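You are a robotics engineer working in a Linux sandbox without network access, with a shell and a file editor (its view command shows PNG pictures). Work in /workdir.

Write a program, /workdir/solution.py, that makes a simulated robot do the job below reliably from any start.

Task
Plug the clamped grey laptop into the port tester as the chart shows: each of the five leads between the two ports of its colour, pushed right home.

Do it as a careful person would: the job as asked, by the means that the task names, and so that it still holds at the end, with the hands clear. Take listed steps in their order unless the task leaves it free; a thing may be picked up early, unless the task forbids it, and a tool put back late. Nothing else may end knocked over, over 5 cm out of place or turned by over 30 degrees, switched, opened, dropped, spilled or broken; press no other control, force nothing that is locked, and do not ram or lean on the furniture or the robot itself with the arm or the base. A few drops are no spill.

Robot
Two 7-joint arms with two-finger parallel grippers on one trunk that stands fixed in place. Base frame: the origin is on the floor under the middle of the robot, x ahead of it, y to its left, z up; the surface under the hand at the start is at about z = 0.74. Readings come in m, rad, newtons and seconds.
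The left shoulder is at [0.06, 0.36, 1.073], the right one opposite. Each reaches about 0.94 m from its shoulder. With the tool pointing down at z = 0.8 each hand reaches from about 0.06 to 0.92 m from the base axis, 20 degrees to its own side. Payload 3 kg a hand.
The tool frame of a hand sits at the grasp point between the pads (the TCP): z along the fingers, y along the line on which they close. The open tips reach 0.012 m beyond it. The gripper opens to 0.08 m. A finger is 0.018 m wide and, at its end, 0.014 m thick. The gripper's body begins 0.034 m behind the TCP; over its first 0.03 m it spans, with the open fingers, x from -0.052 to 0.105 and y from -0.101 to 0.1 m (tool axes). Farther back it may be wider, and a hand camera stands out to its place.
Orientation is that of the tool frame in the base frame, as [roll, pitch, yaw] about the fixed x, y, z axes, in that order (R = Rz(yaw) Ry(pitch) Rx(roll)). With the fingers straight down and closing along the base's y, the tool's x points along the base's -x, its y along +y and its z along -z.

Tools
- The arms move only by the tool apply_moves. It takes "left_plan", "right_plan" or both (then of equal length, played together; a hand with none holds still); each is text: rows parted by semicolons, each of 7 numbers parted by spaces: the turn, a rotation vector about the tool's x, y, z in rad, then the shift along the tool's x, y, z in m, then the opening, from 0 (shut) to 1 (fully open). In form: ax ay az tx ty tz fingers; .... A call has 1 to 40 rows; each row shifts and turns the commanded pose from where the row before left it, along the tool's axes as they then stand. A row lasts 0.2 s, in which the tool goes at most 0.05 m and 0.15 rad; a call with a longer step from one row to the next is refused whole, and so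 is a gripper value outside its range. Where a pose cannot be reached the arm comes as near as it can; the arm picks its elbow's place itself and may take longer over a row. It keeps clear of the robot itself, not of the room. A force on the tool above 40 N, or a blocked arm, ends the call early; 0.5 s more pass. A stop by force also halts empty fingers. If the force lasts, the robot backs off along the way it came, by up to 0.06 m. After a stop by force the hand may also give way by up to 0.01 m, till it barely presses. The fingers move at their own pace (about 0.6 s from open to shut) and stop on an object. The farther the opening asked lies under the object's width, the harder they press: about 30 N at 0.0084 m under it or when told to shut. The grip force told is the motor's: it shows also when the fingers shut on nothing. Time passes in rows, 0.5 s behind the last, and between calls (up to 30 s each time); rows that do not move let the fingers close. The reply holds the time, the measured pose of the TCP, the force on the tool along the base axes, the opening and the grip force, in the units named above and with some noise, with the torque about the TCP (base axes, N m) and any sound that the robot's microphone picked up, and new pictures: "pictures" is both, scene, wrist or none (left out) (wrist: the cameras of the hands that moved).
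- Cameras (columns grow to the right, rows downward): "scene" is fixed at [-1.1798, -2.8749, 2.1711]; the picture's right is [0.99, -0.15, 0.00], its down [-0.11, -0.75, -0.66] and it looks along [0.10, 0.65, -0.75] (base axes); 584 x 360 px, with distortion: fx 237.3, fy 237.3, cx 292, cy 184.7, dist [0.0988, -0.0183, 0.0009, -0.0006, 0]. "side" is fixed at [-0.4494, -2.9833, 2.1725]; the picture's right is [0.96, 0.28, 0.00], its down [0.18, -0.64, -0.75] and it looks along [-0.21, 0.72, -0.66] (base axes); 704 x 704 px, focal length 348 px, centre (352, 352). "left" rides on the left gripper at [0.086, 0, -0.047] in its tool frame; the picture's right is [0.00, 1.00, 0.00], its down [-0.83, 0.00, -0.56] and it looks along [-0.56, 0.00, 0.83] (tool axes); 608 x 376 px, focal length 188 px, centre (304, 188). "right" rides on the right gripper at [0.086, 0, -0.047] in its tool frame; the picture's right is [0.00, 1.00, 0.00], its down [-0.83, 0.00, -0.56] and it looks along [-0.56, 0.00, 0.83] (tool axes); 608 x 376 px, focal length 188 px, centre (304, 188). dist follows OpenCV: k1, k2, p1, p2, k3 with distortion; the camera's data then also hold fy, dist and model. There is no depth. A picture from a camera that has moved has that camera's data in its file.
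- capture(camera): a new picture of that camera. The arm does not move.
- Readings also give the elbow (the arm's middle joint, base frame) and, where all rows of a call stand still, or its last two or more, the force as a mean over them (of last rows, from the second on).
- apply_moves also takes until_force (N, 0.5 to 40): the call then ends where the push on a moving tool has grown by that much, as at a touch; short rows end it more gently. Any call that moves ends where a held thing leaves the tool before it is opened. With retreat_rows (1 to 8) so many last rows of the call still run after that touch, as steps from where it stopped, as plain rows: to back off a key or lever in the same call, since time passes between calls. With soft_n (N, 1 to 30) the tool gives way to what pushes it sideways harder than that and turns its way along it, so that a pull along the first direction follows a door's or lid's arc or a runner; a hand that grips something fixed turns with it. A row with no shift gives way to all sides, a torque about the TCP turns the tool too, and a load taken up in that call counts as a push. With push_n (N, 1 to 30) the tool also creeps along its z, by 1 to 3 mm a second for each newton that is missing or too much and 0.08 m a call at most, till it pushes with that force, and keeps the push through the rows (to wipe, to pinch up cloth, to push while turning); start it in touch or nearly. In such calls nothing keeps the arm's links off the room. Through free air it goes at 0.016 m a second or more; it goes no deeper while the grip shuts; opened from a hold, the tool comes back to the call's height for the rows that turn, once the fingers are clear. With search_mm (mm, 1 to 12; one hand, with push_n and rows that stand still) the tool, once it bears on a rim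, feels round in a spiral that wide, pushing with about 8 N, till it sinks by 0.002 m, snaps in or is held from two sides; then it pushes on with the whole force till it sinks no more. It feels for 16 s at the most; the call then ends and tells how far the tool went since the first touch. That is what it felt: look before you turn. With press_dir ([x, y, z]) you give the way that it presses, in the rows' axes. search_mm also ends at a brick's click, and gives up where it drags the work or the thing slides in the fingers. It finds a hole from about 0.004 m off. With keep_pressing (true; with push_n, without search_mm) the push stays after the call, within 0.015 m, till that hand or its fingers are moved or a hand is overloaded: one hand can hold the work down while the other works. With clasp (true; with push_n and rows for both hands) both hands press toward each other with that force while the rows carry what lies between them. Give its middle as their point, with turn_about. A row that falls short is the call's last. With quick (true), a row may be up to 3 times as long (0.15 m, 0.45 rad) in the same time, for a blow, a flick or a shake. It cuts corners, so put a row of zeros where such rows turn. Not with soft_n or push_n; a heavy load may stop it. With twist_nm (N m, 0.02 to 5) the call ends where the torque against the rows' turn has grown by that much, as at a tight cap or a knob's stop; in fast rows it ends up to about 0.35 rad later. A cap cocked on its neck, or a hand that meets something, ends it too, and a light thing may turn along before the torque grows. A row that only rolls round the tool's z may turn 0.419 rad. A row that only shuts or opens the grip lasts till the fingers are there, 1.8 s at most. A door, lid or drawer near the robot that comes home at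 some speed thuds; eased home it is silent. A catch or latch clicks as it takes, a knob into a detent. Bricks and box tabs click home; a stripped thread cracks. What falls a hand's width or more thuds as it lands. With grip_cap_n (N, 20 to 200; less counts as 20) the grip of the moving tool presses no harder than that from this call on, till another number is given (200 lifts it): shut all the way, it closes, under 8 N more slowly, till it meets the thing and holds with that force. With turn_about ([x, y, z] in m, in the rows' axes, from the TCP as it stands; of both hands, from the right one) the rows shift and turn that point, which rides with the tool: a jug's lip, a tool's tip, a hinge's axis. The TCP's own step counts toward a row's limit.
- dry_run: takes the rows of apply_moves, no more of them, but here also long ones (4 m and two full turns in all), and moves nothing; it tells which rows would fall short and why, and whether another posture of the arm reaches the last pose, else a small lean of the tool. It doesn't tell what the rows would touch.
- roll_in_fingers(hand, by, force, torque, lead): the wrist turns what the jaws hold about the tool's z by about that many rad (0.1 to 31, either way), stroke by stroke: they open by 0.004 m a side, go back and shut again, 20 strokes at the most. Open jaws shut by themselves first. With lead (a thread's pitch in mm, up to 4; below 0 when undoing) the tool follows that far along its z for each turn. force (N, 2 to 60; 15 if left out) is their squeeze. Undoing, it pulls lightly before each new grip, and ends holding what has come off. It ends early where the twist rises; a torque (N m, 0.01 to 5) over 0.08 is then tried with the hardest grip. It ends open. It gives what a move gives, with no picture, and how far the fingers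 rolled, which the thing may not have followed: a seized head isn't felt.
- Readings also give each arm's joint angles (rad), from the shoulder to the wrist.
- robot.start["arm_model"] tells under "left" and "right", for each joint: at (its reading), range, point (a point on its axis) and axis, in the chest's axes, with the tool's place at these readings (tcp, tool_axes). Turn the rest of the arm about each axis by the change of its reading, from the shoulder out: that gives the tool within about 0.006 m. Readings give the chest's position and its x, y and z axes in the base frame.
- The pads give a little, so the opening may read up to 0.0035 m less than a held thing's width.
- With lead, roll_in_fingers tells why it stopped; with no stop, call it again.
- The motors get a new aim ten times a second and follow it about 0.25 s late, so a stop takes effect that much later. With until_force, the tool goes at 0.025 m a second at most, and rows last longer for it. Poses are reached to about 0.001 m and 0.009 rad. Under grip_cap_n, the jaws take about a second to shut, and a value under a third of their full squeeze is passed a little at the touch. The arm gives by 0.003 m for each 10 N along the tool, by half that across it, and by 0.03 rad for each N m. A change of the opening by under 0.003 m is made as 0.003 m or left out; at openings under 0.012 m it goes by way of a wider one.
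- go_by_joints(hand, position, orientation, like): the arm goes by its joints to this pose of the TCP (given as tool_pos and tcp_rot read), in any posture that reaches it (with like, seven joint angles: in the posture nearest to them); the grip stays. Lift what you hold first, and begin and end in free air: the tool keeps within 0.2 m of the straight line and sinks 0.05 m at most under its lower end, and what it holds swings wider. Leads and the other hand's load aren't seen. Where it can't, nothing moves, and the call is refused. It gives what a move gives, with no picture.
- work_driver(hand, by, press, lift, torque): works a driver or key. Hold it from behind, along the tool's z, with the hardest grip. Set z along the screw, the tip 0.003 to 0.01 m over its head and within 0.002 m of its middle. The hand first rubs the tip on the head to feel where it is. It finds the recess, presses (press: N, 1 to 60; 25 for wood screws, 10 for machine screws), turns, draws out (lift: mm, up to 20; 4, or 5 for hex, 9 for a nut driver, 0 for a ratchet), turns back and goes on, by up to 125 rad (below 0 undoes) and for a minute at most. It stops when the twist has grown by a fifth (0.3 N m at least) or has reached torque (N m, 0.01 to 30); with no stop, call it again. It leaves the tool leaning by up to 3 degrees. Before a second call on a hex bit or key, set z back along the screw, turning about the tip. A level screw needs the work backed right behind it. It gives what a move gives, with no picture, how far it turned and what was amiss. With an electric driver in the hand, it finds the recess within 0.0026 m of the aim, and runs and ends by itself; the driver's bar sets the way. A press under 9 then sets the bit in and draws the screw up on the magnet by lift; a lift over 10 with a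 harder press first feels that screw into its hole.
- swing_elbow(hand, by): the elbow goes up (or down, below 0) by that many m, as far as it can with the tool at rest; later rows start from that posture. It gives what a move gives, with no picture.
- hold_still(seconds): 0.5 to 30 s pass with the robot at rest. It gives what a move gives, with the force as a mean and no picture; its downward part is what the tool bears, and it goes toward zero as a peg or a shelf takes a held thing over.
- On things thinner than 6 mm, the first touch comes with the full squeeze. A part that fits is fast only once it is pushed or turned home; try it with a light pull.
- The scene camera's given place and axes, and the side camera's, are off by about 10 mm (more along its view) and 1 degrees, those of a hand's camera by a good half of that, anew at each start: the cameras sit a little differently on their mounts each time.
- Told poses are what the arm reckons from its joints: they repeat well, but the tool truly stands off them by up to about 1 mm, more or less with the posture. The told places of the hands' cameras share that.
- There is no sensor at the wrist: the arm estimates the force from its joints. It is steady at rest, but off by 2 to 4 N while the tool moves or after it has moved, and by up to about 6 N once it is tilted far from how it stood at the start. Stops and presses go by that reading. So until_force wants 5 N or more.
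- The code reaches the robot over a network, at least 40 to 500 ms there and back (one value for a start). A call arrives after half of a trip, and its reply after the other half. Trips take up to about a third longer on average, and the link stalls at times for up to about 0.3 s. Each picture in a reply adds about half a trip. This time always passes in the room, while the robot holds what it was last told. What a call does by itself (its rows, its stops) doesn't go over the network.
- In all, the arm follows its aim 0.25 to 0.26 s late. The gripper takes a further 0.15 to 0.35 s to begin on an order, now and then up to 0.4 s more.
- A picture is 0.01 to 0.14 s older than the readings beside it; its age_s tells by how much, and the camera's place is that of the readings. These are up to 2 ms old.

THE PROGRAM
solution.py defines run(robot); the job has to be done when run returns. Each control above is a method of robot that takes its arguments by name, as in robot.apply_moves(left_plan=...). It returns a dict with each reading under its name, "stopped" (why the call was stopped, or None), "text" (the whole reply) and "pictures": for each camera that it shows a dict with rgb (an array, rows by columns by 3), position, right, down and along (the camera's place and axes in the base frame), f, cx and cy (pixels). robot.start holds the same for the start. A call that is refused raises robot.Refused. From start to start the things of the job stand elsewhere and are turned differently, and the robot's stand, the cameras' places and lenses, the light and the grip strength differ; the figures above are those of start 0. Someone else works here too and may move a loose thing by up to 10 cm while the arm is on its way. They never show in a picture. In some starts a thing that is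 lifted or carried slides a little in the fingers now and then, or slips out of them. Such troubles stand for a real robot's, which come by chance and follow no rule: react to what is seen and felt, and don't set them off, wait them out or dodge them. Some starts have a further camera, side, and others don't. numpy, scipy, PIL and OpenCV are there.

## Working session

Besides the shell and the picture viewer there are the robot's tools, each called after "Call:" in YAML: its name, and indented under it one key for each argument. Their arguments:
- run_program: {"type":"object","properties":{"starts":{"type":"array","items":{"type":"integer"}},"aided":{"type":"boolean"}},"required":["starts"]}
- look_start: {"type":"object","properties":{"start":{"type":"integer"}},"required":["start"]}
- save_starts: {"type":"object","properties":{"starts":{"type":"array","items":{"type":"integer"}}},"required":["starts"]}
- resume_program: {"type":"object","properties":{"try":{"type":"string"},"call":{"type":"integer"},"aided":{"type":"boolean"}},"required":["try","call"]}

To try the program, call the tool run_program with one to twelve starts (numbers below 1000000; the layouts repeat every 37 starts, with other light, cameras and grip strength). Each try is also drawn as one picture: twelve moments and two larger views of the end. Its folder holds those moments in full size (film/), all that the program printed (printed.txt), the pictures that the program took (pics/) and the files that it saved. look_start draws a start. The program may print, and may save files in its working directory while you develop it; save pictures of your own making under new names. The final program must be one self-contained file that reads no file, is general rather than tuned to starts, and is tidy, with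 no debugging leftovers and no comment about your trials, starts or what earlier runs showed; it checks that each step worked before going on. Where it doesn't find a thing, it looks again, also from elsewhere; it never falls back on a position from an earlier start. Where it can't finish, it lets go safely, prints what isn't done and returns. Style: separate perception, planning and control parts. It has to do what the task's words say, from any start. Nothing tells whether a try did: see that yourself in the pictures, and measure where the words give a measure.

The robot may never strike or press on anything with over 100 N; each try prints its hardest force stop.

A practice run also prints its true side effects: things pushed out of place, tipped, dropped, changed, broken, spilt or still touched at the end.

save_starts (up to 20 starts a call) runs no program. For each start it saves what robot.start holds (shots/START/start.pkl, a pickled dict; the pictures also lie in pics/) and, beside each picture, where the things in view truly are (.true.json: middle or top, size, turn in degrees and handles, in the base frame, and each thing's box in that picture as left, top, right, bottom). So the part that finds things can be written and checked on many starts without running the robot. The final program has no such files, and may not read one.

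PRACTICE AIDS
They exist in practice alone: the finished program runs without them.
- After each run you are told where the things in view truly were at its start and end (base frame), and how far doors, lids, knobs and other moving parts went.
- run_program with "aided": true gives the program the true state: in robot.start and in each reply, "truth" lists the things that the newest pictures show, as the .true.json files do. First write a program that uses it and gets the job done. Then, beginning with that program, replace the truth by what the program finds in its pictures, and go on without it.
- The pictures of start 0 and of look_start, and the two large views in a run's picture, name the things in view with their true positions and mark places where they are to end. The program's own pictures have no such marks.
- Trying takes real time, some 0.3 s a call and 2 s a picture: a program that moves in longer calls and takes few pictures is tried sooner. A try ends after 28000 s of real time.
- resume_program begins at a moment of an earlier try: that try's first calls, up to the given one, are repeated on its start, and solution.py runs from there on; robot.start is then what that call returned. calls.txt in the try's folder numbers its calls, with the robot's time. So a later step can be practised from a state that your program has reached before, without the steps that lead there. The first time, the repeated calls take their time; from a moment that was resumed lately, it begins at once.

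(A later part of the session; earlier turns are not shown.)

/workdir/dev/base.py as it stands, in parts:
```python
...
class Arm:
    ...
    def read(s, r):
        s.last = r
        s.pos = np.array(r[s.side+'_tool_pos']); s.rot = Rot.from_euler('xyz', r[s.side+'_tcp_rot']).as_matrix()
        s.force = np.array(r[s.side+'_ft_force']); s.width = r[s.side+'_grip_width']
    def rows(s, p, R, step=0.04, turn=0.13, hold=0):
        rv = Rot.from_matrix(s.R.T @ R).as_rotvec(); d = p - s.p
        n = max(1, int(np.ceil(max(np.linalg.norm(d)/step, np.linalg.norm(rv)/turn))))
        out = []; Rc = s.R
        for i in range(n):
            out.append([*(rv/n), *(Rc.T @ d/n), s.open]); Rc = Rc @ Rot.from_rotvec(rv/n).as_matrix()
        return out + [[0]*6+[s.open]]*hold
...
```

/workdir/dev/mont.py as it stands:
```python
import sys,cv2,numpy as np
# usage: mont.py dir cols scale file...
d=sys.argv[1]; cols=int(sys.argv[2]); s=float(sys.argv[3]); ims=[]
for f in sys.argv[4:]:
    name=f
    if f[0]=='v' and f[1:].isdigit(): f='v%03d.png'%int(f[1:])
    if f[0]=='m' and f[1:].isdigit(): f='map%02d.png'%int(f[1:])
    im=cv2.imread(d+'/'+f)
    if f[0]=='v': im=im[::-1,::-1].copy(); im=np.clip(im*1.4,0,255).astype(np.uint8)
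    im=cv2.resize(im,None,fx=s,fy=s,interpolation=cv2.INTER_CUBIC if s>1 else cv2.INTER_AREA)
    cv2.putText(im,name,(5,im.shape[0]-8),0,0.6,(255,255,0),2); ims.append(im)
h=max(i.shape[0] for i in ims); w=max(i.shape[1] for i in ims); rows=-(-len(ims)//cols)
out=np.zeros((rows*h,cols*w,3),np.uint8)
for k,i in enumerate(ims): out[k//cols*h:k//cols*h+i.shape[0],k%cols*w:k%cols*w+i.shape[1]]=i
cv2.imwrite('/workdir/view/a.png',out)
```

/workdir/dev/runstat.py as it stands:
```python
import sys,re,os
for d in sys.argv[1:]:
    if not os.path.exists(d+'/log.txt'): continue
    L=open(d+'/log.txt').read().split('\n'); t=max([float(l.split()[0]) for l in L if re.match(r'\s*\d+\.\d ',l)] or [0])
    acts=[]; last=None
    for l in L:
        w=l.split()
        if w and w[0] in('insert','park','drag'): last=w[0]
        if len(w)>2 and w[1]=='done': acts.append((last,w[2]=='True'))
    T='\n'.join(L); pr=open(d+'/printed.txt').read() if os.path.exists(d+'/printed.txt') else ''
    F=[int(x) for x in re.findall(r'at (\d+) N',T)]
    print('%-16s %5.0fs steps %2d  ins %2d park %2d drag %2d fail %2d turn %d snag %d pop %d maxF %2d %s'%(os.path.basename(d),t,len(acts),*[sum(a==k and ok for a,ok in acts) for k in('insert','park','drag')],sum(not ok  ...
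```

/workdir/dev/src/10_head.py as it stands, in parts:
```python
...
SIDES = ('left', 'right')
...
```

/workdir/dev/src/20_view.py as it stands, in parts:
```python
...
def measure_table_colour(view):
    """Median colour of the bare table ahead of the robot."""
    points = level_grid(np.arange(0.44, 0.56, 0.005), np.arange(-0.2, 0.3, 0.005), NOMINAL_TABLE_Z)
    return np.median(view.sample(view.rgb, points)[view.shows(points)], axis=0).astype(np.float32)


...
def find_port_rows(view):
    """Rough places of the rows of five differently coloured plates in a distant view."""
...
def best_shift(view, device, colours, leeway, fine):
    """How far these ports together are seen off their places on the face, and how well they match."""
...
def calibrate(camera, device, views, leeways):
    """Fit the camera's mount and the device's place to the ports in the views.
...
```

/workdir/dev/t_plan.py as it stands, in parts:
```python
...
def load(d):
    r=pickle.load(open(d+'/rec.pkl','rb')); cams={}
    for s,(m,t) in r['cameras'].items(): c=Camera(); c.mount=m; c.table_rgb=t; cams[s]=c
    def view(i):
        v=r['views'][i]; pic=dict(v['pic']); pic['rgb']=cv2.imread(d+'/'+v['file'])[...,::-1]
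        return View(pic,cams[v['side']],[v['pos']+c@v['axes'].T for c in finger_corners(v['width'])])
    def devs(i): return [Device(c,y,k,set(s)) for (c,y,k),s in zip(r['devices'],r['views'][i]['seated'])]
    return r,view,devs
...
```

View /workdir/view/a.png

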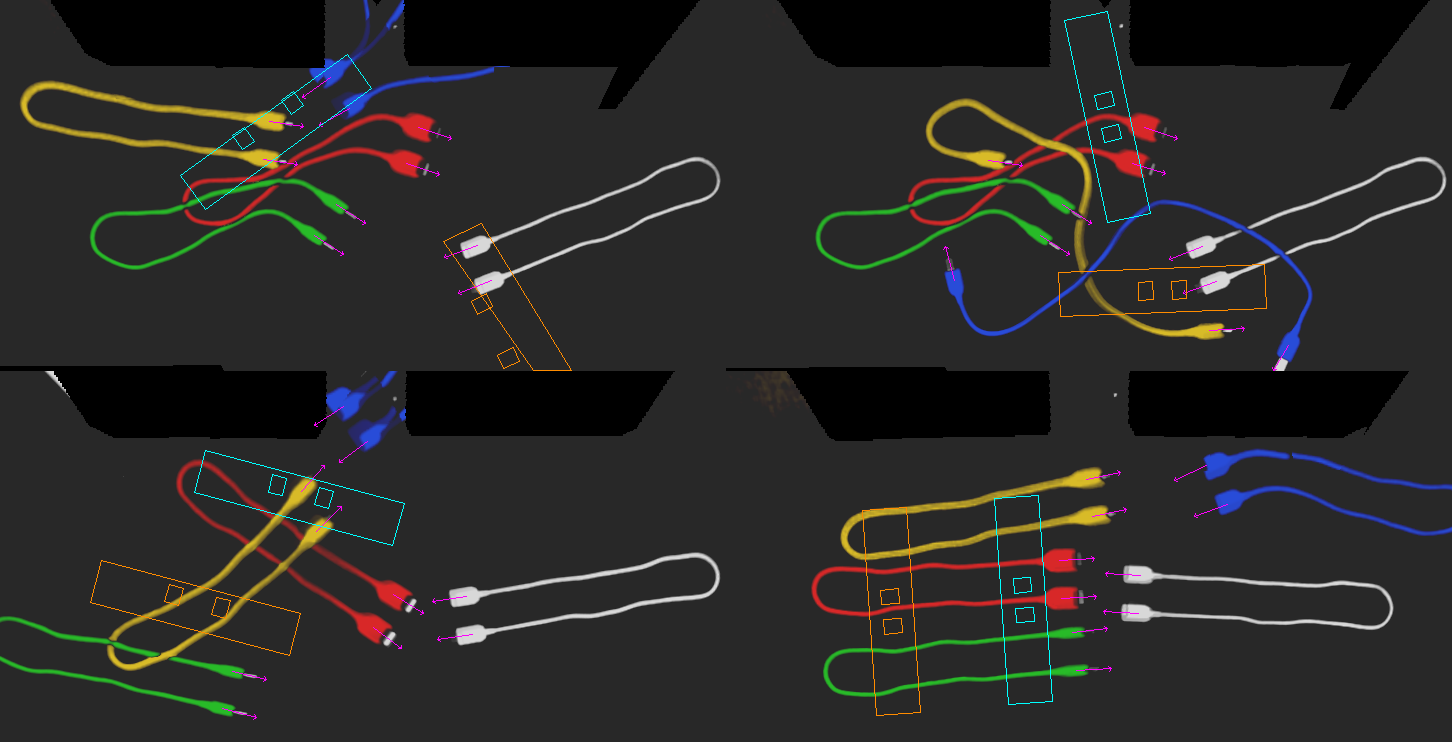

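Call:
run_program:
  starts: [3,4,5,8,9,10,11,14,15,17,19,20]
  aided: true

```text
start 3: the program ran to its end; ended at 620 s after 287 calls; force stops 0; side effects: none; picture: runs/023_start3/film.png
truly, at the start (base frame, m): yellow power lead middle [0.664, 0.245, 0.743]; yellow power plug middle [0.683, 0.105, 0.745], turned 180.0 degrees; yellow power plug middle [0.645, 0.105, 0.745], turned 180.0 degrees; blue network lead middle [0.658, -0.152, 0.743]; blue network plug middle [0.695, -0.014, 0.747], turned -7.0 degrees; blue network plug middle [0.657, -0.01, 0.747], turned -7.0 degrees; red screen lead middle [0.484, 0.126, 0.743]; red screen plug middle [0.552, 0.003, 0.745], turned -159.0 degrees; red screen plug middle [0.516, -0.011, 0.745], turned -159.0 degrees; white data lead middle [0.515, -0.3, 0.743]; white data plug middle [0.567, -0.169, 0.745], turned -14.0 degrees; white data plug middle [0.53, -0.16, 0.745], turned -14.0 degrees; green sound lead middle [0.577, 0.212, 0.742]; green sound plug middle [0.584, 0.069, 0.745], turned 175.0 degrees; green sound plug middle [0.546, 0.072, 0.745], turned 175.0 degrees
truly, at the end (base frame, m): yellow power lead middle [0.665, 0.087, 0.767]; yellow power plug middle [0.764, 0.26, 0.792], turned -90.0 degrees; yellow power plug middle [0.764, -0.088, 0.792], turned -91.0 degrees; blue network lead middle [0.645, 0.082, 0.765]; blue network plug middle [0.766, -0.046, 0.792], turned -91.0 degrees; blue network plug middle [0.766, 0.218, 0.792], turned -90.0 degrees; red screen lead middle [0.677, -0.02, 0.775]; red screen plug middle [0.763, 0.175, 0.792], turned -88.0 degrees; red screen plug middle [0.763, -0.214, 0.792], turned -91.0 degrees; white data lead middle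 [0.643, 0.001, 0.767]; white data plug middle [0.763, -0.13, 0.792], turned -91.0 degrees; white data plug middle [0.763, 0.134, 0.792], turned -89.0 degrees; green sound lead middle [0.648, -0.041, 0.762]; green sound plug middle [0.767, 0.092, 0.792], turned -90.0 degrees; green sound plug middle [0.767, -0.172, 0.792], turned -90.0 degrees

start 4: the program ran to its end; ended at 2615 s after 1161 calls; force stops 0; side effects: none; picture: runs/023_start4/film.png
truly, at the start (base frame, m): yellow power lead middle [0.559, 0.262, 0.743]; yellow power plug middle [0.551, 0.119, 0.745], turned 147.0 degrees; yellow power plug middle [0.519, 0.14, 0.745], turned 147.0 degrees; blue network lead middle [0.487, -0.092, 0.744]; blue network plug middle [0.575, 0.021, 0.747], turned -27.0 degrees; blue network plug middle [0.542, 0.039, 0.747], turned -31.0 degrees; red screen lead middle [0.46, 0.25, 0.743]; red screen plug middle [0.46, 0.11, 0.745], turned 172.0 degrees; red screen plug middle [0.422, 0.115, 0.745], turned 172.0 degrees; white data lead middle [0.475, -0.164, 0.744]; white data plug middle [0.454, -0.028, 0.745], turned 18.0 degrees; white data plug middle [0.415, -0.034, 0.745], turned 16.0 degrees; green sound lead middle [0.387, 0.285, 0.742]; green sound plug middle [0.376, 0.143, 0.745], turned 168.0 degrees; green sound plug middle [0.339, 0.15, 0.745], turned 168.0 degrees; port test chart middle [0.835, -0.131, 0.873], turned -91.0 degrees
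truly, at the end (base frame, m): yellow power lead middle [0.534, 0.11, 0.768]; yellow power plug middle [0.613, -0.038, 0.791], turned -90.0 degrees; yellow power plug middle [0.613, 0.31, 0.792], turned -88.0 degrees; blue network lead middle [0.512, 0.092, 0.766]; blue network plug middle [0.615, 0.003, 0.792], turned -87.0 degrees; blue network plug middle [0.616, 0.268, 0.792], turned -88.0 degrees; red screen lead middle [0.537, 0.039, 0.767]; red screen plug middle [0.612, 0.225, 0.791], turned -87.0 degrees; red screen plug middle [0.611, -0.162, 0.791], turned -96.0 degrees; white data lead middle [0.498, 0.063, 0.768]; white data plug middle [0.613, -0.08, 0.793], turned -90.0 degrees; white data plug middle [0.613, 0.185, 0.792], turned -91.0 degrees; green sound lead middle [0.496, 0.013, 0.765]; green sound plug middle [0.617, 0.142, 0.792], turned -90.0 degrees; green sound plug middle [0.617, -0.122, 0.792], turned -90.0 degrees

start 5: the program ran to its end; ended at 564 s after 275 calls; force stops 0; side effects: none; picture: runs/023_start5/film.png
truly, at the start (base frame, m): yellow power lead middle [0.7, 0.216, 0.743]; yellow power plug middle [0.678, 0.076, 0.745], turned 163.0 degrees; yellow power plug middle [0.641, 0.087, 0.745], turned 163.0 degrees; blue network lead middle [0.663, -0.276, 0.743]; blue network plug middle [0.677, -0.134, 0.747], turned 2.0 degrees; blue network plug middle [0.639, -0.136, 0.747], turned 2.0 degrees; red screen lead middle [0.613, 0.206, 0.743]; red screen plug middle [0.561, 0.075, 0.745], turned 151.0 degrees; red screen plug middle [0.528, 0.094, 0.745], turned 151.0 degrees; white data lead middle [0.502, -0.233, 0.743]; white data plug middle [0.542, -0.098, 0.745], turned -9.0 degrees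; white data plug middle [0.505, -0.092, 0.745], turned -9.0 degrees; green sound lead middle [0.446, 0.139, 0.742]; green sound plug middle [0.505, 0.009, 0.745], turned -163.0 degrees; green sound plug middle [0.469, -0.002, 0.745], turned -163.0 degrees; port test chart middle [0.946, -0.17, 0.873], turned -89.0 degrees
truly, at the end (base frame, m): yellow power lead middle [0.615, 0.086, 0.766]; yellow power plug middle [0.714, 0.26, 0.792], turned -90.0 degrees; yellow power plug middle [0.714, -0.088, 0.792], turned -91.0 degrees; blue network lead middle [0.612, 0.085, 0.766]; blue network plug middle [0.716, 0.218, 0.792], turned -90.0 degrees; blue network plug middle [0.716, -0.046, 0.792], turned -91.0 degrees; red screen lead middle [0.628, -0.019, 0.772]; red screen plug middle [0.713, 0.175, 0.792], turned -89.0 degrees; red screen plug middle [0.713, -0.213, 0.792], turned -92.0 degrees; white data lead middle [0.594, 0.001, 0.768]; white data plug middle [0.713, -0.13, 0.792], turned -90.0 degrees; white data plug middle [0.713, 0.134, 0.792], turned -90.0 degrees; green sound lead middle [0.616, -0.038, 0.77]; green sound plug middle [0.717, 0.092, 0.792], turned -90.0 degrees; green sound plug middle [0.717, -0.172, 0.792], turned -90.0 degrees

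start 8: the program ran to its end; ended at 540 s after 264 calls; force stops 0; side effects: none; picture: runs/023_start8/film.png
truly, at the start (base frame, m): yellow power lead middle [0.709, 0.37, 0.743]; yellow power plug middle [0.713, 0.229, 0.745], turned 174.0 degrees; yellow power plug middle [0.675, 0.233, 0.745], turned 174.0 degrees; blue network lead middle [0.644, -0.194, 0.743]; blue network plug middle [0.687, -0.058, 0.747], turned -10.0 degrees; blue network plug middle [0.649, -0.051, 0.747], turned -10.0 degrees; red screen lead middle [0.576, 0.226, 0.743]; red screen plug middle [0.57, 0.096, 0.745], turned -173.0 degrees; red screen plug middle [0.533, 0.091, 0.745], turned -173.0 degrees; white data lead middle [0.62, -0.061, 0.742]; white data plug middle [0.668, 0.074, 0.745], turned 8.0 degrees; white data plug middle [0.63, 0.069, 0.745], turned 8.0 degrees; green sound lead middle [0.511, 0.331, 0.742]; green sound plug middle [0.552, 0.194, 0.745], turned -171.0 degrees; green sound plug middle [0.515, 0.188, 0.745], turned -171.0 degrees
truly, at the end (base frame, m): yellow power lead middle [0.665, 0.187, 0.765]; yellow power plug middle [0.764, 0.36, 0.792], turned -90.0 degrees; yellow power plug middle [0.764, 0.013, 0.792], turned -91.0 degrees; blue network lead middle [0.646, 0.185, 0.762]; blue network plug middle [0.766, 0.054, 0.792], turned -89.0 degrees; blue network plug middle [0.766, 0.318, 0.792], turned -89.0 degrees; red screen lead middle [0.679, 0.087, 0.772]; red screen plug middle [0.763, 0.276, 0.792], turned -89.0 degrees; red screen plug middle [0.763, -0.113, 0.792], turned -93.0 degrees; white data lead middle [0.662, 0.107, 0.77]; white data plug middle [0.763, 0.234, 0.792], turned -89.0 degrees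; white data plug middle [0.763, -0.029, 0.792], turned -90.0 degrees; green sound lead middle [0.645, 0.062, 0.767]; green sound plug middle [0.767, 0.192, 0.792], turned -90.0 degrees; green sound plug middle [0.767, -0.071, 0.792], turned -91.0 degrees

start 9: the program ran to its end; ended at 21 s after 18 calls; force stops 0; side effects: none; picture: runs/023_start9/film.png
truly, at the start (base frame, m): yellow power lead middle [0.687, 0.237, 0.743]; yellow power plug middle [0.685, 0.096, 0.745], turned 143.0 degrees; yellow power plug middle [0.654, 0.119, 0.745], turned 143.0 degrees; blue network lead middle [0.658, -0.283, 0.743]; blue network plug middle [0.635, -0.143, 0.747], turned 17.0 degrees; blue network plug middle [0.599, -0.154, 0.747], turned 17.0 degrees; red screen lead middle [0.612, 0.079, 0.743]; red screen plug middle [0.625, -0.063, 0.745], turned 156.0 degrees; red screen plug middle [0.591, -0.048, 0.745], turned 156.0 degrees; white data lead middle [0.465, -0.209, 0.743]; white data plug middle [0.518, -0.079, 0.745], turned -15.0 degrees; white data plug middle [0.482, -0.069, 0.745], turned -14.0 degrees; green sound lead middle [0.415, 0.224, 0.742]; green sound plug middle [0.475, 0.094, 0.745], turned -162.0 degrees; green sound plug middle [0.439, 0.083, 0.745], turned -162.0 degrees
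truly, at the end (base frame, m): yellow power lead middle [0.687, 0.237, 0.743]; yellow power plug middle [0.685, 0.096, 0.745], turned 143.0 degrees; yellow power plug middle [0.654, 0.119, 0.745], turned 143.0 degrees; blue network lead middle [0.658, -0.283, 0.743]; blue network plug middle [0.635, -0.143, 0.747], turned 17.0 degrees; blue network plug middle [0.599, -0.154, 0.747], turned 17.0 degrees; red screen lead middle [0.612, 0.079, 0.743]; red screen plug middle [0.625, -0.063, 0.745], turned 156.0 degrees; red screen plug middle [0.591, -0.048, 0.745], turned 156.0 degrees; port test chart middle [0.947, -0.225, 0.873], turned -90.0 degrees
Not done: the ports were not found, so nothing was plugged in.

start 10: the program ran to its end; ended at 2916 s after 1430 calls; force stops 0; side effects: none; picture: runs/023_start10/film.png
truly, at the start (base frame, m): yellow power lead middle [0.605, 0.137, 0.743]; yellow power plug middle [0.686, 0.02, 0.745], turned -153.0 degrees; yellow power plug middle [0.651, 0.005, 0.745], turned -153.0 degrees; blue network lead middle [0.581, -0.279, 0.745]; blue network plug middle [0.682, -0.171, 0.747], turned -28.0 degrees; blue network plug middle [0.641, -0.156, 0.747], turned -44.0 degrees; red screen lead middle [0.518, 0.166, 0.743]; red screen plug middle [0.575, 0.036, 0.745], turned -167.0 degrees; red screen plug middle [0.538, 0.03, 0.745], turned -173.0 degrees; white data lead middle [0.582, -0.205, 0.743]; white data plug middle [0.586, -0.062, 0.745], turned 10.0 degrees; white data plug middle [0.549, -0.071, 0.745], turned 0.0 degrees; green sound lead middle [0.478, 0.062, 0.742]; green sound plug middle [0.478, -0.084, 0.745], turned 159.0 degrees; green sound plug middle [0.442,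 -0.07, 0.745], turned 159.0 degrees
truly, at the end (base frame, m): yellow power lead middle [0.641, 0.036, 0.774]; yellow power plug middle [0.714, 0.21, 0.792], turned 91.0 degrees; yellow power plug middle [0.714, -0.137, 0.792], turned 89.0 degrees; blue network lead middle [0.633, 0.043, 0.762]; blue network plug middle [0.715, 0.168, 0.792], turned -90.0 degrees; blue network plug middle [0.716, -0.095, 0.792], turned -92.0 degrees; red screen lead middle [0.634, -0.066, 0.767]; red screen plug middle [0.713, 0.125, 0.792], turned -87.0 degrees; red screen plug middle [0.713, -0.263, 0.792], turned -91.0 degrees; white data lead middle [0.552, -0.078, 0.761]; white data plug middle [0.608, -0.08, 0.747], turned -126.0 degrees; white data plug middle [0.713, -0.178, 0.791], turned -94.0 degrees; green sound lead middle [0.609, -0.088, 0.758]; green sound plug middle [0.717, -0.222, 0.792], turned -90.0 degrees; green sound plug middle [0.717, 0.042, 0.792], turned -90.0 degrees
The left arm keeps its posture: it found no way there; nothing moved
The left arm keeps its posture: it found no way there; nothing moved
The left arm keeps its posture: it found no way there; nothing moved
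Not done: the white lead is not in the laptop.

start 11: the program ran to its end; ended at 563 s after 261 calls; force stops 0; side effects: none; picture: runs/023_start11/film.png
truly, at the start (base frame, m): yellow power lead middle [0.684, 0.125, 0.743]; yellow power plug middle [0.69, -0.017, 0.745], turned 152.0 degrees; yellow power plug middle [0.657, 0.001, 0.745], turned 152.0 degrees; blue network lead middle [0.64, -0.269, 0.743]; blue network plug middle [0.633, -0.126, 0.747], turned 11.0 degrees; blue network plug middle [0.595, -0.133, 0.747], turned 11.0 degrees; red screen lead middle [0.516, 0.227, 0.743]; red screen plug middle [0.569, 0.097, 0.745], turned -166.0 degrees; red screen plug middle [0.532, 0.087, 0.745], turned -166.0 degrees; white data lead middle [0.528, -0.161, 0.743]; white data plug middle [0.548, -0.022, 0.745], turned 0.0 degrees; white data plug middle [0.51, -0.022, 0.745], turned 0.0 degrees; green sound lead middle [0.419, 0.218, 0.742]; green sound plug middle [0.472, 0.086, 0.745], turned -166.0 degrees; green sound plug middle [0.435, 0.076, 0.745], turned -166.0 degrees; port test chart middle [0.934, -0.175, 0.873], turned -90.0 degrees
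truly, at the end (base frame, m): yellow power lead middle [0.617, 0.082, 0.762]; yellow power plug middle [0.713, 0.26, 0.791], turned -90.0 degrees; yellow power plug middle [0.714, -0.088, 0.792], turned -90.0 degrees; blue network lead middle [0.596, 0.086, 0.763]; blue network plug middle [0.716, -0.046, 0.792], turned -91.0 degrees; blue network plug middle [0.716, 0.218, 0.792], turned -90.0 degrees; red screen lead middle [0.629, -0.019, 0.772]; red screen plug middle [0.713, 0.176, 0.792], turned -89.0 degrees; red screen plug middle [0.714, -0.214, 0.792], turned -90.0 degrees; white data lead middle [0.593, 0.004, 0.766]; white data plug middle [0.712, -0.129, 0.792], turned -93.0 degrees; white data plug middle [0.713, 0.134, 0.792], turned -89.0 degrees; green sound lead middle [0.596, -0.04, 0.768]; green sound plug middle [0.717, 0.092, 0.792], turned -90.0 degrees; green sound plug middle [0.717, -0.172, 0.792], turned -90.0 degrees

start 14: the program ran to its end; ended at 774 s after 340 calls; force stops 0; side effects: none; picture: runs/023_start14/film.png
truly, at the start (base frame, m): yellow power lead middle [0.58, 0.276, 0.744]; yellow power plug middle [0.587, 0.136, 0.746], turned 175.0 degrees; yellow power plug middle [0.549, 0.138, 0.746], turned 177.0 degrees; blue network lead middle [0.487, -0.217, 0.743]; blue network plug middle [0.56, -0.095, 0.747], turned -23.0 degrees; blue network plug middle [0.525, -0.08, 0.747], turned -23.0 degrees; red screen lead middle [0.554, 0.15, 0.743]; red screen plug middle [0.497, 0.022, 0.745], turned 149.0 degrees; red screen plug middle [0.465, 0.042, 0.745], turned 147.0 degrees; white data lead middle [0.385, -0.197, 0.743]; white data plug middle [0.464, -0.08, 0.745], turned -26.0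 degrees; port test chart middle [0.847, -0.175, 0.873], turned -90.0 degrees; yellow cloth middle [0.566, -0.595, 0.755], its own corners [[0.524, -0.55, 0.741], [0.484, -0.619, 0.748], [0.664, -0.673, 0.741], [0.589, -0.533, 0.741]], 30% lying open
truly, at the end (base frame, m): yellow power lead middle [0.516, 0.085, 0.766]; yellow power plug middle [0.614, 0.26, 0.792], turned -89.0 degrees; yellow power plug middle [0.613, -0.087, 0.791], turned -91.0 degrees; blue network lead middle [0.501, 0.081, 0.766]; blue network plug middle [0.616, -0.045, 0.792], turned -91.0 degrees; blue network plug middle [0.616, 0.218, 0.792], turned -89.0 degrees; red screen lead middle [0.535, -0.02, 0.777]; red screen plug middle [0.613, 0.175, 0.792], turned -87.0 degrees; red screen plug middle [0.614, -0.214, 0.792], turned -90.0 degrees; white data lead middle [0.505, -0.018, 0.763]; white data plug middle [0.613, -0.13, 0.792], turned -90.0 degrees; white data plug middle [0.613, 0.134, 0.792], turned -88.0 degrees; green sound lead middle [0.5, -0.044, 0.768]; green sound plug middle [0.617, 0.092, 0.792], turned -90.0 degrees; green sound plug middle [0.617, -0.172, 0.792], turned -90.0 degrees

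start 15: the program ran to its end; ended at 905 s after 455 calls; force stops 0; side effects: none; picture: runs/023_start15/film.png
truly, at the start (base frame, m): yellow power lead middle [0.407, 0.31, 0.743]; yellow power plug middle [0.487, 0.193, 0.745], turned -153.0 degrees; yellow power plug middle [0.453, 0.177, 0.746], turned -153.0 degrees; blue network lead middle [0.459, -0.091, 0.744]; blue network plug middle [0.526, 0.036, 0.747], turned -20.0 degrees; blue network plug middle [0.489, 0.047, 0.747], turned -20.0 degrees; red screen lead middle [0.453, 0.241, 0.747]; red screen plug middle [0.448, 0.105, 0.745], turned 174.0 degrees; red screen plug middle [0.41, 0.109, 0.745], turned 174.0 degrees; white data lead middle [0.396, -0.234, 0.743]; white data plug middle [0.409, -0.094, 0.746], turned 4.0 degrees; white data plug middle [0.374, -0.095, 0.745], turned 1.0 degrees; green sound lead middle [0.376, 0.138, 0.742]; port test chart middle [0.797, -0.125, 0.873], turned -90.0 degrees
truly, at the end (base frame, m): yellow power lead middle [0.467, 0.141, 0.763]; yellow power plug middle [0.564, 0.31, 0.792], turned -89.0 degrees; yellow power plug middle [0.563, -0.038, 0.791], turned -91.0 degrees; blue network lead middle [0.507, 0.081, 0.785]; blue network plug middle [0.566, 0.268, 0.792], turned 91.0 degrees; blue network plug middle [0.566, 0.004, 0.792], turned 88.0 degrees; red screen lead middle [0.501, 0.045, 0.767]; red screen plug middle [0.563, -0.163, 0.792], turned 87.0 degrees; red screen plug middle [0.563, 0.225, 0.792], turned -88.0 degrees; white data lead middle [0.499, 0.072, 0.77]; white data plug middle [0.563, -0.079, 0.792], turned -94.0 degrees; white data plug middle [0.563, 0.184, 0.792], turned -91.0 degrees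; green sound lead middle [0.509, 0.042, 0.775]; green sound plug middle [0.567, 0.142, 0.792], turned -89.0 degrees; green sound plug middle [0.567, -0.122, 0.792], turned -91.0 degrees

start 17: the program ran to its end; ended at 760 s after 358 calls; force stops 0; side effects: none; picture: runs/023_start17/film.png
truly, at the start (base frame, m): yellow power lead middle [0.566, 0.258, 0.743]; yellow power plug middle [0.59, 0.119, 0.745], turned -178.0 degrees; yellow power plug middle [0.552, 0.119, 0.745], turned 179.0 degrees; blue network lead middle [0.554, -0.195, 0.743]; blue network plug middle [0.526, -0.055, 0.747], turned 19.0 degrees; blue network plug middle [0.49, -0.067, 0.747], turned 19.0 degrees; red screen lead middle [0.511, 0.227, 0.743]; red screen plug middle [0.476, 0.091, 0.745], turned 159.0 degrees; red screen plug middle [0.441, 0.106, 0.745], turned 157.0 degrees; white data lead middle [0.427, -0.196, 0.743]; white data plug middle [0.396, -0.058, 0.745], turned 20.0 degrees; green sound lead middle [0.421, 0.272, 0.742]; green sound plug middle [0.384, 0.134, 0.745], turned 157.0 degrees; port test chart middle [0.847, -0.125, 0.873], turned -90.0 degrees
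truly, at the end (base frame, m): yellow power lead middle [0.518, 0.134, 0.764]; yellow power plug middle [0.614, 0.31, 0.792], turned -90.0 degrees; yellow power plug middle [0.614, -0.038, 0.792], turned -90.0 degrees; blue network lead middle [0.515, 0.133, 0.768]; blue network plug middle [0.616, 0.268, 0.792], turned -90.0 degrees; blue network plug middle [0.616, 0.004, 0.792], turned -90.0 degrees; red screen lead middle [0.529, 0.034, 0.77]; red screen plug middle [0.613, 0.226, 0.792], turned -88.0 degrees; red screen plug middle [0.613, -0.163, 0.793], turned -91.0 degrees; white data lead middle [0.494, 0.051, 0.768]; white data plug middle [0.613, -0.08, 0.792], turned -90.0 degrees; white data plug middle [0.613, 0.184, 0.792], turned -90.0 degrees; green sound lead middle [0.496, 0.011, 0.766]; green sound plug middle [0.617, 0.142, 0.792], turned -90.0 degrees; green sound plug middle [0.617, -0.122, 0.792], turned -90.0 degrees

start 19: the program ran to its end; ended at 748 s after 350 calls; force stops 0; side effects: none; picture: runs/023_start19/film.png
truly, at the start (base frame, m): yellow power lead middle [0.5, 0.283, 0.743]; yellow power plug middle [0.572, 0.16, 0.745], turned -155.0 degrees; yellow power plug middle [0.548, 0.153, 0.745], turned -156.0 degrees; blue network lead middle [0.575, -0.171, 0.743]; blue network plug middle [0.58, -0.028, 0.747], turned 6.0 degrees; blue network plug middle [0.542, -0.032, 0.747], turned 6.0 degrees; red screen lead middle [0.417, 0.215, 0.743]; red screen plug middle [0.42, 0.072, 0.745], turned 173.0 degrees; red screen plug middle [0.383, 0.08, 0.745], turned 173.0 degrees; white data lead middle [0.409, -0.192, 0.743]; white data plug middle [0.457, -0.06, 0.745], turned -13.0 degrees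; white data plug middle [0.42, -0.052, 0.745], turned -12.0 degrees; green sound lead middle [0.469, 0.28, 0.744]; green sound plug middle [0.498, 0.143, 0.745], turned -175.0 degrees; green sound plug middle [0.465, 0.135, 0.745], turned -180.0 degrees; port test chart middle [0.847, -0.075, 0.873], turned -90.0 degrees
truly, at the end (base frame, m): yellow power lead middle [0.521, 0.173, 0.772]; yellow power plug middle [0.613, 0.012, 0.792], turned 142.0 degrees; yellow power plug middle [0.613, 0.359, 0.792], turned -88.0 degrees; blue network lead middle [0.518, 0.184, 0.783]; blue network plug middle [0.616, 0.055, 0.792], turned 89.0 degrees; blue network plug middle [0.616, 0.318, 0.792], turned 91.0 degrees; red screen lead middle [0.525, 0.087, 0.779]; red screen plug middle [0.612, 0.276, 0.792], turned -88.0 degrees; red screen plug middle [0.613, -0.114, 0.792], turned -90.0 degrees; white data lead middle [0.498, 0.098, 0.76]; white data plug middle [0.613, -0.03, 0.792], turned -90.0 degrees; white data plug middle [0.613, 0.234, 0.792], turned -90.0 degrees; green sound lead middle [0.514, 0.091, 0.773]; green sound plug middle [0.617, 0.192, 0.792], turned -90.0 degrees; green sound plug middle [0.617, -0.072, 0.792], turned -90.0 degrees

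start 20: the program ran to its end; ended at 870 s after 406 calls; force stops 0; side effects: none; picture: runs/023_start20/film.png
truly, at the start (base frame, m): yellow power lead middle [0.542, 0.255, 0.743]; yellow power plug middle [0.571, 0.117, 0.745], turned -176.0 degrees; yellow power plug middle [0.533, 0.114, 0.745], turned -176.0 degrees; blue network lead middle [0.557, -0.217, 0.743]; blue network plug middle [0.544, -0.075, 0.747], turned 13.0 degrees; blue network plug middle [0.507, -0.084, 0.747], turned 13.0 degrees; red screen lead middle [0.371, 0.123, 0.743]; red screen plug middle [0.389, -0.016, 0.745], turned 179.0 degrees; white data lead middle [0.499, -0.308, 0.743]; white data plug middle [0.471, -0.17, 0.745], turned 20.0 degrees; white data plug middle [0.435, -0.183, 0.745], turned 20.0 degrees; green sound lead middle [0.479, 0.206, 0.742]; green sound plug middle [0.493, 0.064, 0.745], turned 178.0 degrees; green sound plug middle [0.455, 0.065, 0.745], turned 178.0 degrees; port test chart middle [0.84, -0.186, 0.873], turned -91.0 degrees
truly, at the end (base frame, m): yellow power lead middle [0.518, 0.078, 0.761]; yellow power plug middle [0.613, 0.26, 0.792], turned -89.0 degrees; yellow power plug middle [0.614, -0.088, 0.792], turned -90.0 degrees; blue network lead middle [0.495, 0.089, 0.763]; blue network plug middle [0.616, -0.045, 0.792], turned -92.0 degrees; blue network plug middle [0.616, 0.218, 0.792], turned -88.0 degrees; red screen lead middle [0.543, -0.025, 0.782]; red screen plug middle [0.613, 0.176, 0.792], turned -88.0 degrees; red screen plug middle [0.613, -0.213, 0.792], turned -91.0 degrees; white data lead middle [0.548, 0.054, 0.781]; white data plug middle [0.613, -0.13, 0.792], turned -88.0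 degrees; white data plug middle [0.613, 0.135, 0.791], turned -90.0 degrees; green sound lead middle [0.551, -0.006, 0.792]; green sound plug middle [0.617, 0.092, 0.792], turned -104.0 degrees; green sound plug middle [0.617, -0.171, 0.792], turned -81.0 degrees
```

```bash
cd /workdir; python3 dev/runstat.py runs/023_*; cat runs/023_start9/log.txt; python3 dev/mont.py runs/023_start9 3 0.9 v0 v1 v2 v3 v4 v5 v6 v7 v8
```

```text
023_start10       2907s steps 60  ins 11 park 13 drag 15 fail 21 turn 4 snag 6 pop 2 maxF  0 NOT DONE
023_start11        554s steps 12  ins 10 park  1 drag  1 fail  0 turn 0 snag 0 pop 0 maxF  0 
023_start14        766s steps 17  ins 10 park  4 drag  1 fail  2 turn 0 snag 1 pop 0 maxF  0 
023_start15        898s steps 17  ins 10 park  3 drag  2 fail  2 turn 8 snag 2 pop 0 maxF  0 
023_start17        752s steps 18  ins 10 park  4 drag  4 fail  0 turn 0 snag 0 pop 0 maxF  0 
023_start19        740s steps 16  ins 10 park  2 drag  4 fail  0 turn 0 snag 0 pop 0 maxF  0 
023_start20        862s steps 19  ins 11 park  3 drag  1 fail  4 turn 1 snag 1 pop 1 maxF  0 
023_start3         612s steps 16  ins 10 park  2 drag  2 fail  2 turn 0 snag 0 pop 0 maxF  0 
023_start4        2606s steps 47  ins 12 park  5 drag 17 fail 13 turn 9 snag 8 pop 2 maxF  0 
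023_start5         556s steps 14  ins 10 park  2 drag  2 fail  0 turn 0 snag 0 pop 0 maxF  0 
023_start8         532s steps 14  ins 10 park  1 drag  3 fail  0 turn 0 snag 0 pop 0 maxF  0 
023_start9          16s steps  0  ins  0 park  0 drag  0 fail  0 turn 0 snag 0 pop 0 maxF  0 NOT DONE
  16.2 ELB 0.439 find_devices [0.37 0.22 0.95] 0.0
  16.2 STOP find_devices stopped in row 8 (left hand): the arm was blocked (forearm on something outside); the commanded pose is now the measured one
```

View /workdir/view/a.png

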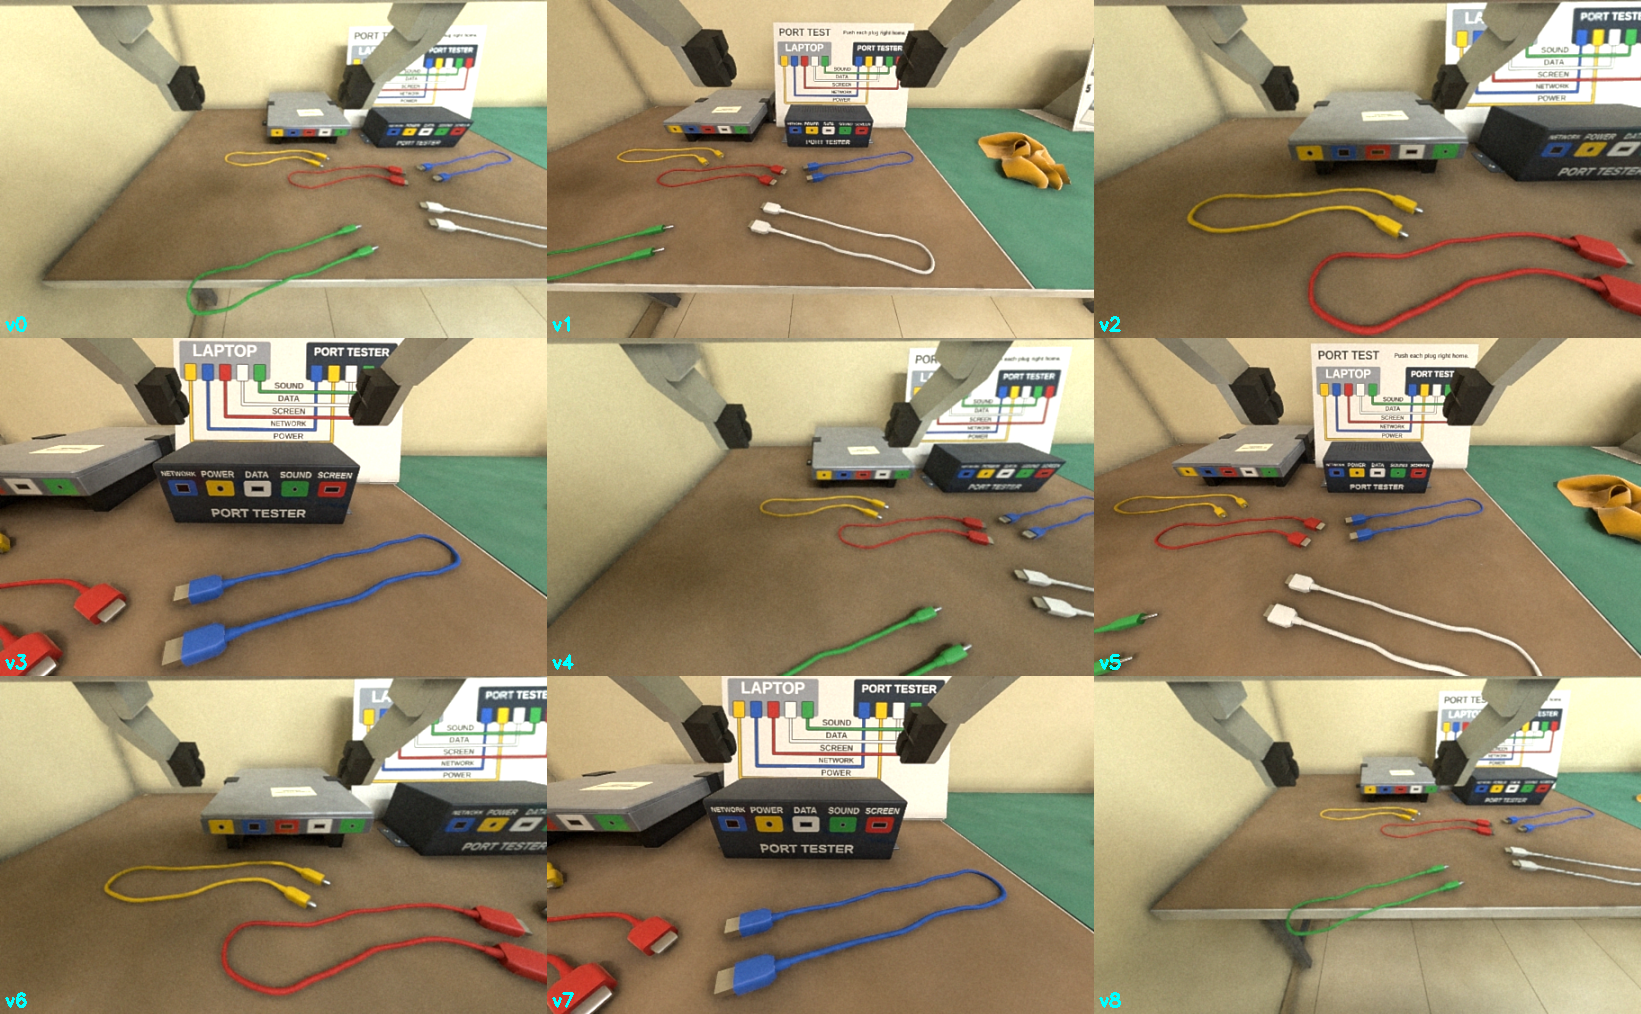

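```bash
cd /workdir; cat dev/lib.py | head -30; cat > dev/t_cal2.py <<'E'
exec(open('/workdir/dev/t_plan.py').read().split("if __name__")[0])
for d in sys.argv[1:]:
    r,view,devs=load(d)
    for k,side in enumerate(SIDES):
        v0=view(k); cam=v0.camera; cam.mount=np.zeros(6); cam.table_rgb=measure_table_colour(v0); rows=find_port_rows(v0)
        if len(rows)<2: print(d,side,'rows',len(rows)); continue
        dev=rows[k]; v=view(2+k)
        q0=best_shift(v,dev,dev.colours,0.03,False)[1]
        calibrate(cam,dev,[v],(0.03,))
        q=[best_shift(v,dev,[c],0.004,True)[1] for c in dev.colours]
        print(d[-11:],side,'%.2f'%q0,np.round(q,2),'sharp %.1f'%cv2.Laplacian(cv2.GaussianBlur(v.rgb.mean(-1),(0,0),0.7),cv2.CV_64F).std())
E
python3 dev/t_cal2.py runs/023_* runs/022_*; grep -h calibrated runs/023_*/log.txt | awk '{printf "%s ", $4}'; grep -h ELB runs/023_*/log.txt | sort -k3 -n -r | head -20
```

```text
import glob,pickle,json,time,sys
for _f in sorted(glob.glob('/workdir/dev/src/*.py')): exec(compile(open(_f).read(),_f,'exec'))
BGR={'yellow':(0,220,255),'blue':(255,90,30),'red':(30,30,255),'white':(255,255,255),'green':(40,220,40)}
def true_plugs(truth):
    th=truth['things'] if isinstance(truth,dict) else truth
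    return [(t['name'].split()[0],np.array(t['centre']),np.radians(t['yaw']+90),t.get('tilt'),t.get('foot_top_z')) for t in th if t['name'].endswith('plug')]
def draw_survey(sv,plugs):
    im=np.zeros(sv.seen.shape+(3,),np.float32)+40*sv.seen[...,None]
    for c in COLOURS: im=np.maximum(im,sv.maps[c][...,None]*np.float32(BGR[c])*0.8)
    im=np.ascontiguousarray(im.astype(np.uint8))
    px=lambda p:tuple(int(v) for v in sv.cells(np.asarray(p))[::-1])
    for p in plugs:
        cv2.arrowedLine(im,px(p.position),px(p.position+0.035*heading_vector(p.heading)),(255,0,255),1)
        if p.cord is not None:
            for q in p.cord[::2]: cv2.circle(im,px(q),0,(0,0,0),-1)
    return im[::-1,::-1].copy()
023_start10 left 0.95 [0.95 0.99 0.98 0.98 0.98] sharp 10.9
023_start10 right 0.71 [0.97 0.95 0.98 0.96 0.97] sharp 10.9
023_start11 left 0.86 [0.95 0.99 0.97 0.98 0.97] sharp 7.4
023_start11 right 0.47 [0.43 0.71 0.96 0.94 0.64] sharp 12.1
023_start14 left 0.92 [0.94 0.99 0.98 0.97 0.98] sharp 6.7
023_start14 right 0.83 [0.98 0.96 0.98 0.97 0.98] sharp 8.8
023_start15 left 0.93 [0.94 0.99 0.98 0.97 0.96] sharp 8.3
023_start15 right 0.82 [0.97 0.96 0.99 0.96 0.98] sharp 10.5
023_start17 left 0.67 [0.47 0.97 0.96 0.97 0.87] sharp 6.5
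023_start17 right 0.94 [0.98 0.97 0.99 0.97 0.98] sharp 12.6
023_start19 left 0.94 [0.93 0.99 0.97 0.97 0.97] sharp 6.3
023_start19 right 0.67 [0.82 0.94 0.99 0.96 0.97] sharp 7.6
023_start20 left 0.91 [0.86 0.98 0.97 0.97 0.95] sharp 4.5
023_start20 right 0.67 [0.94 0.95 0.98 0.95 0.96] sharp 9.7
/023_start3 left 0.69 [0.89 0.96 0.95 0.97 0.84] sharp 7.7
/023_start3 right 0.78 [0.97 0.96 0.97 0.98 0.97] sharp 12.4
/023_start4 left 0.91 [0.94 0.99 0.97 0.98 0.97] sharp 6.9
/023_start4 right 0.75 [0.97 0.96 0.98 0.97 0.96] sharp 12.3
/023_start5 left 0.90 [0.95 0.99 0.98 0.98 0.97] sharp 7.2
/023_start5 right 0.38 [ 0.1   0.35  0.51  0.4  -0.09] sharp 7.3
/023_start8 left 0.88 [0.92 0.99 0.97 0.97 0.96] sharp 6.2
/023_start8 right 0.91 [0.98 0.95 0.99 0.97 0.98] sharp 10.0
/023_start9 left 0.73 [0.88 0.98 0.95 0.97 0.96] sharp 6.8
/023_start9 right 0.35 [ 0.76  0.94  0.91 -0.18 -0.  ] sharp 9.8
/022_start1 left 0.91 [0.93 0.99 0.97 0.98 0.96] sharp 7.1
/022_start1 right 0.92 [0.98 0.93 0.99 0.96 0.97] sharp 8.3
022_start12 left 0.92 [0.96 0.98 0.98 0.98 0.98] sharp 9.1
022_start12 right 0.65 [0.88 0.92 0.98 0.95 0.97] sharp 6.1
022_start13 left 0.94 [0.96 0.98 0.97 0.97 0.98] sharp 11.7
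022_start13 right 0.79 [0.97 0.83 0.97 0.98 0.98] sharp 11.0
022_start16 left 0.94 [0.95 0.99 0.98 0.97 0.97] sharp 8.2
022_start16 right 0.75 [0.97 0.97 0.96 0.96 0.97] sharp 14.3
022_start18 left 0.87 [0.94 0.91 0.98 0.98 0.98] sharp 7.4
022_start18 right 0.63 [0.89 0.93 0.98 0.94 0.97] sharp 6.3
022_start21 left 0.67 [0.44 0.98 0.96 0.97 0.96] sharp 5.7
022_start21 right 0.89 [0.98 0.97 0.99 0.97 0.98] sharp 9.7
022_start24 left 0.89 [0.93 0.99 0.97 0.97 0.97] sharp 7.4
022_start24 right 0.81 [0.98 0.97 0.98 0.97 0.98] sharp 11.7
022_start26 left 0.80 [0.95 0.98 0.97 0.97 0.97] sharp 7.7
022_start26 right 0.86 [0.97 0.93 0.8  0.95 0.97] sharp 6.1
022_start32 left 0.92 [0.91 0.98 0.97 0.96 0.95] sharp 5.7
022_start32 right 0.90 [0.97 0.94 0.99 0.96 0.97] sharp 7.0
/022_start7 left 0.92 [0.96 0.98 0.98 0.98 0.98] sharp 13.1
/022_start7 right 0.84 [0.97 0.89 0.98 0.94 0.96] sharp 5.6
23 23 23 23 23 22 24 23 25 23 23 23 23 23 25 25 23 23 23 23 25 23   16.1 ELB 0.484 travel [0.44 0.23 0.9 ] 0.0
  10.7 ELB 0.479 calibrate_cameras [0.5  0.29 0.86] -0.5
  11.5 ELB 0.468 calibrate_cameras [0.56 0.33 0.86] -0.5
   8.6 ELB 0.468 calibrate_cameras [0.51 0.25 0.85] -0.0
  16.2 ELB 0.439 find_devices [0.37 0.22 0.95] 0.0
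  59.4 ELB 0.438 come_down [0.66 0.24 0.78] -1.7
  12.6 ELB 0.438 calibrate_cameras [0.72 0.33 0.86] -0.5
  56.6 ELB 0.437 travel [0.66 0.24 0.81] -1.7
  15.0 ELB 0.436 calibrate_cameras [0.56 0.28 0.86] -0.5
   9.2 ELB 0.433 calibrate_cameras [0.57 0.29 0.85] -0.0
1862.4 ELB 0.431 let_go [0.54 0.18 0.85] -2.0
1854.9 ELB 0.431 carry [0.54 0.18 0.79] -2.0
```

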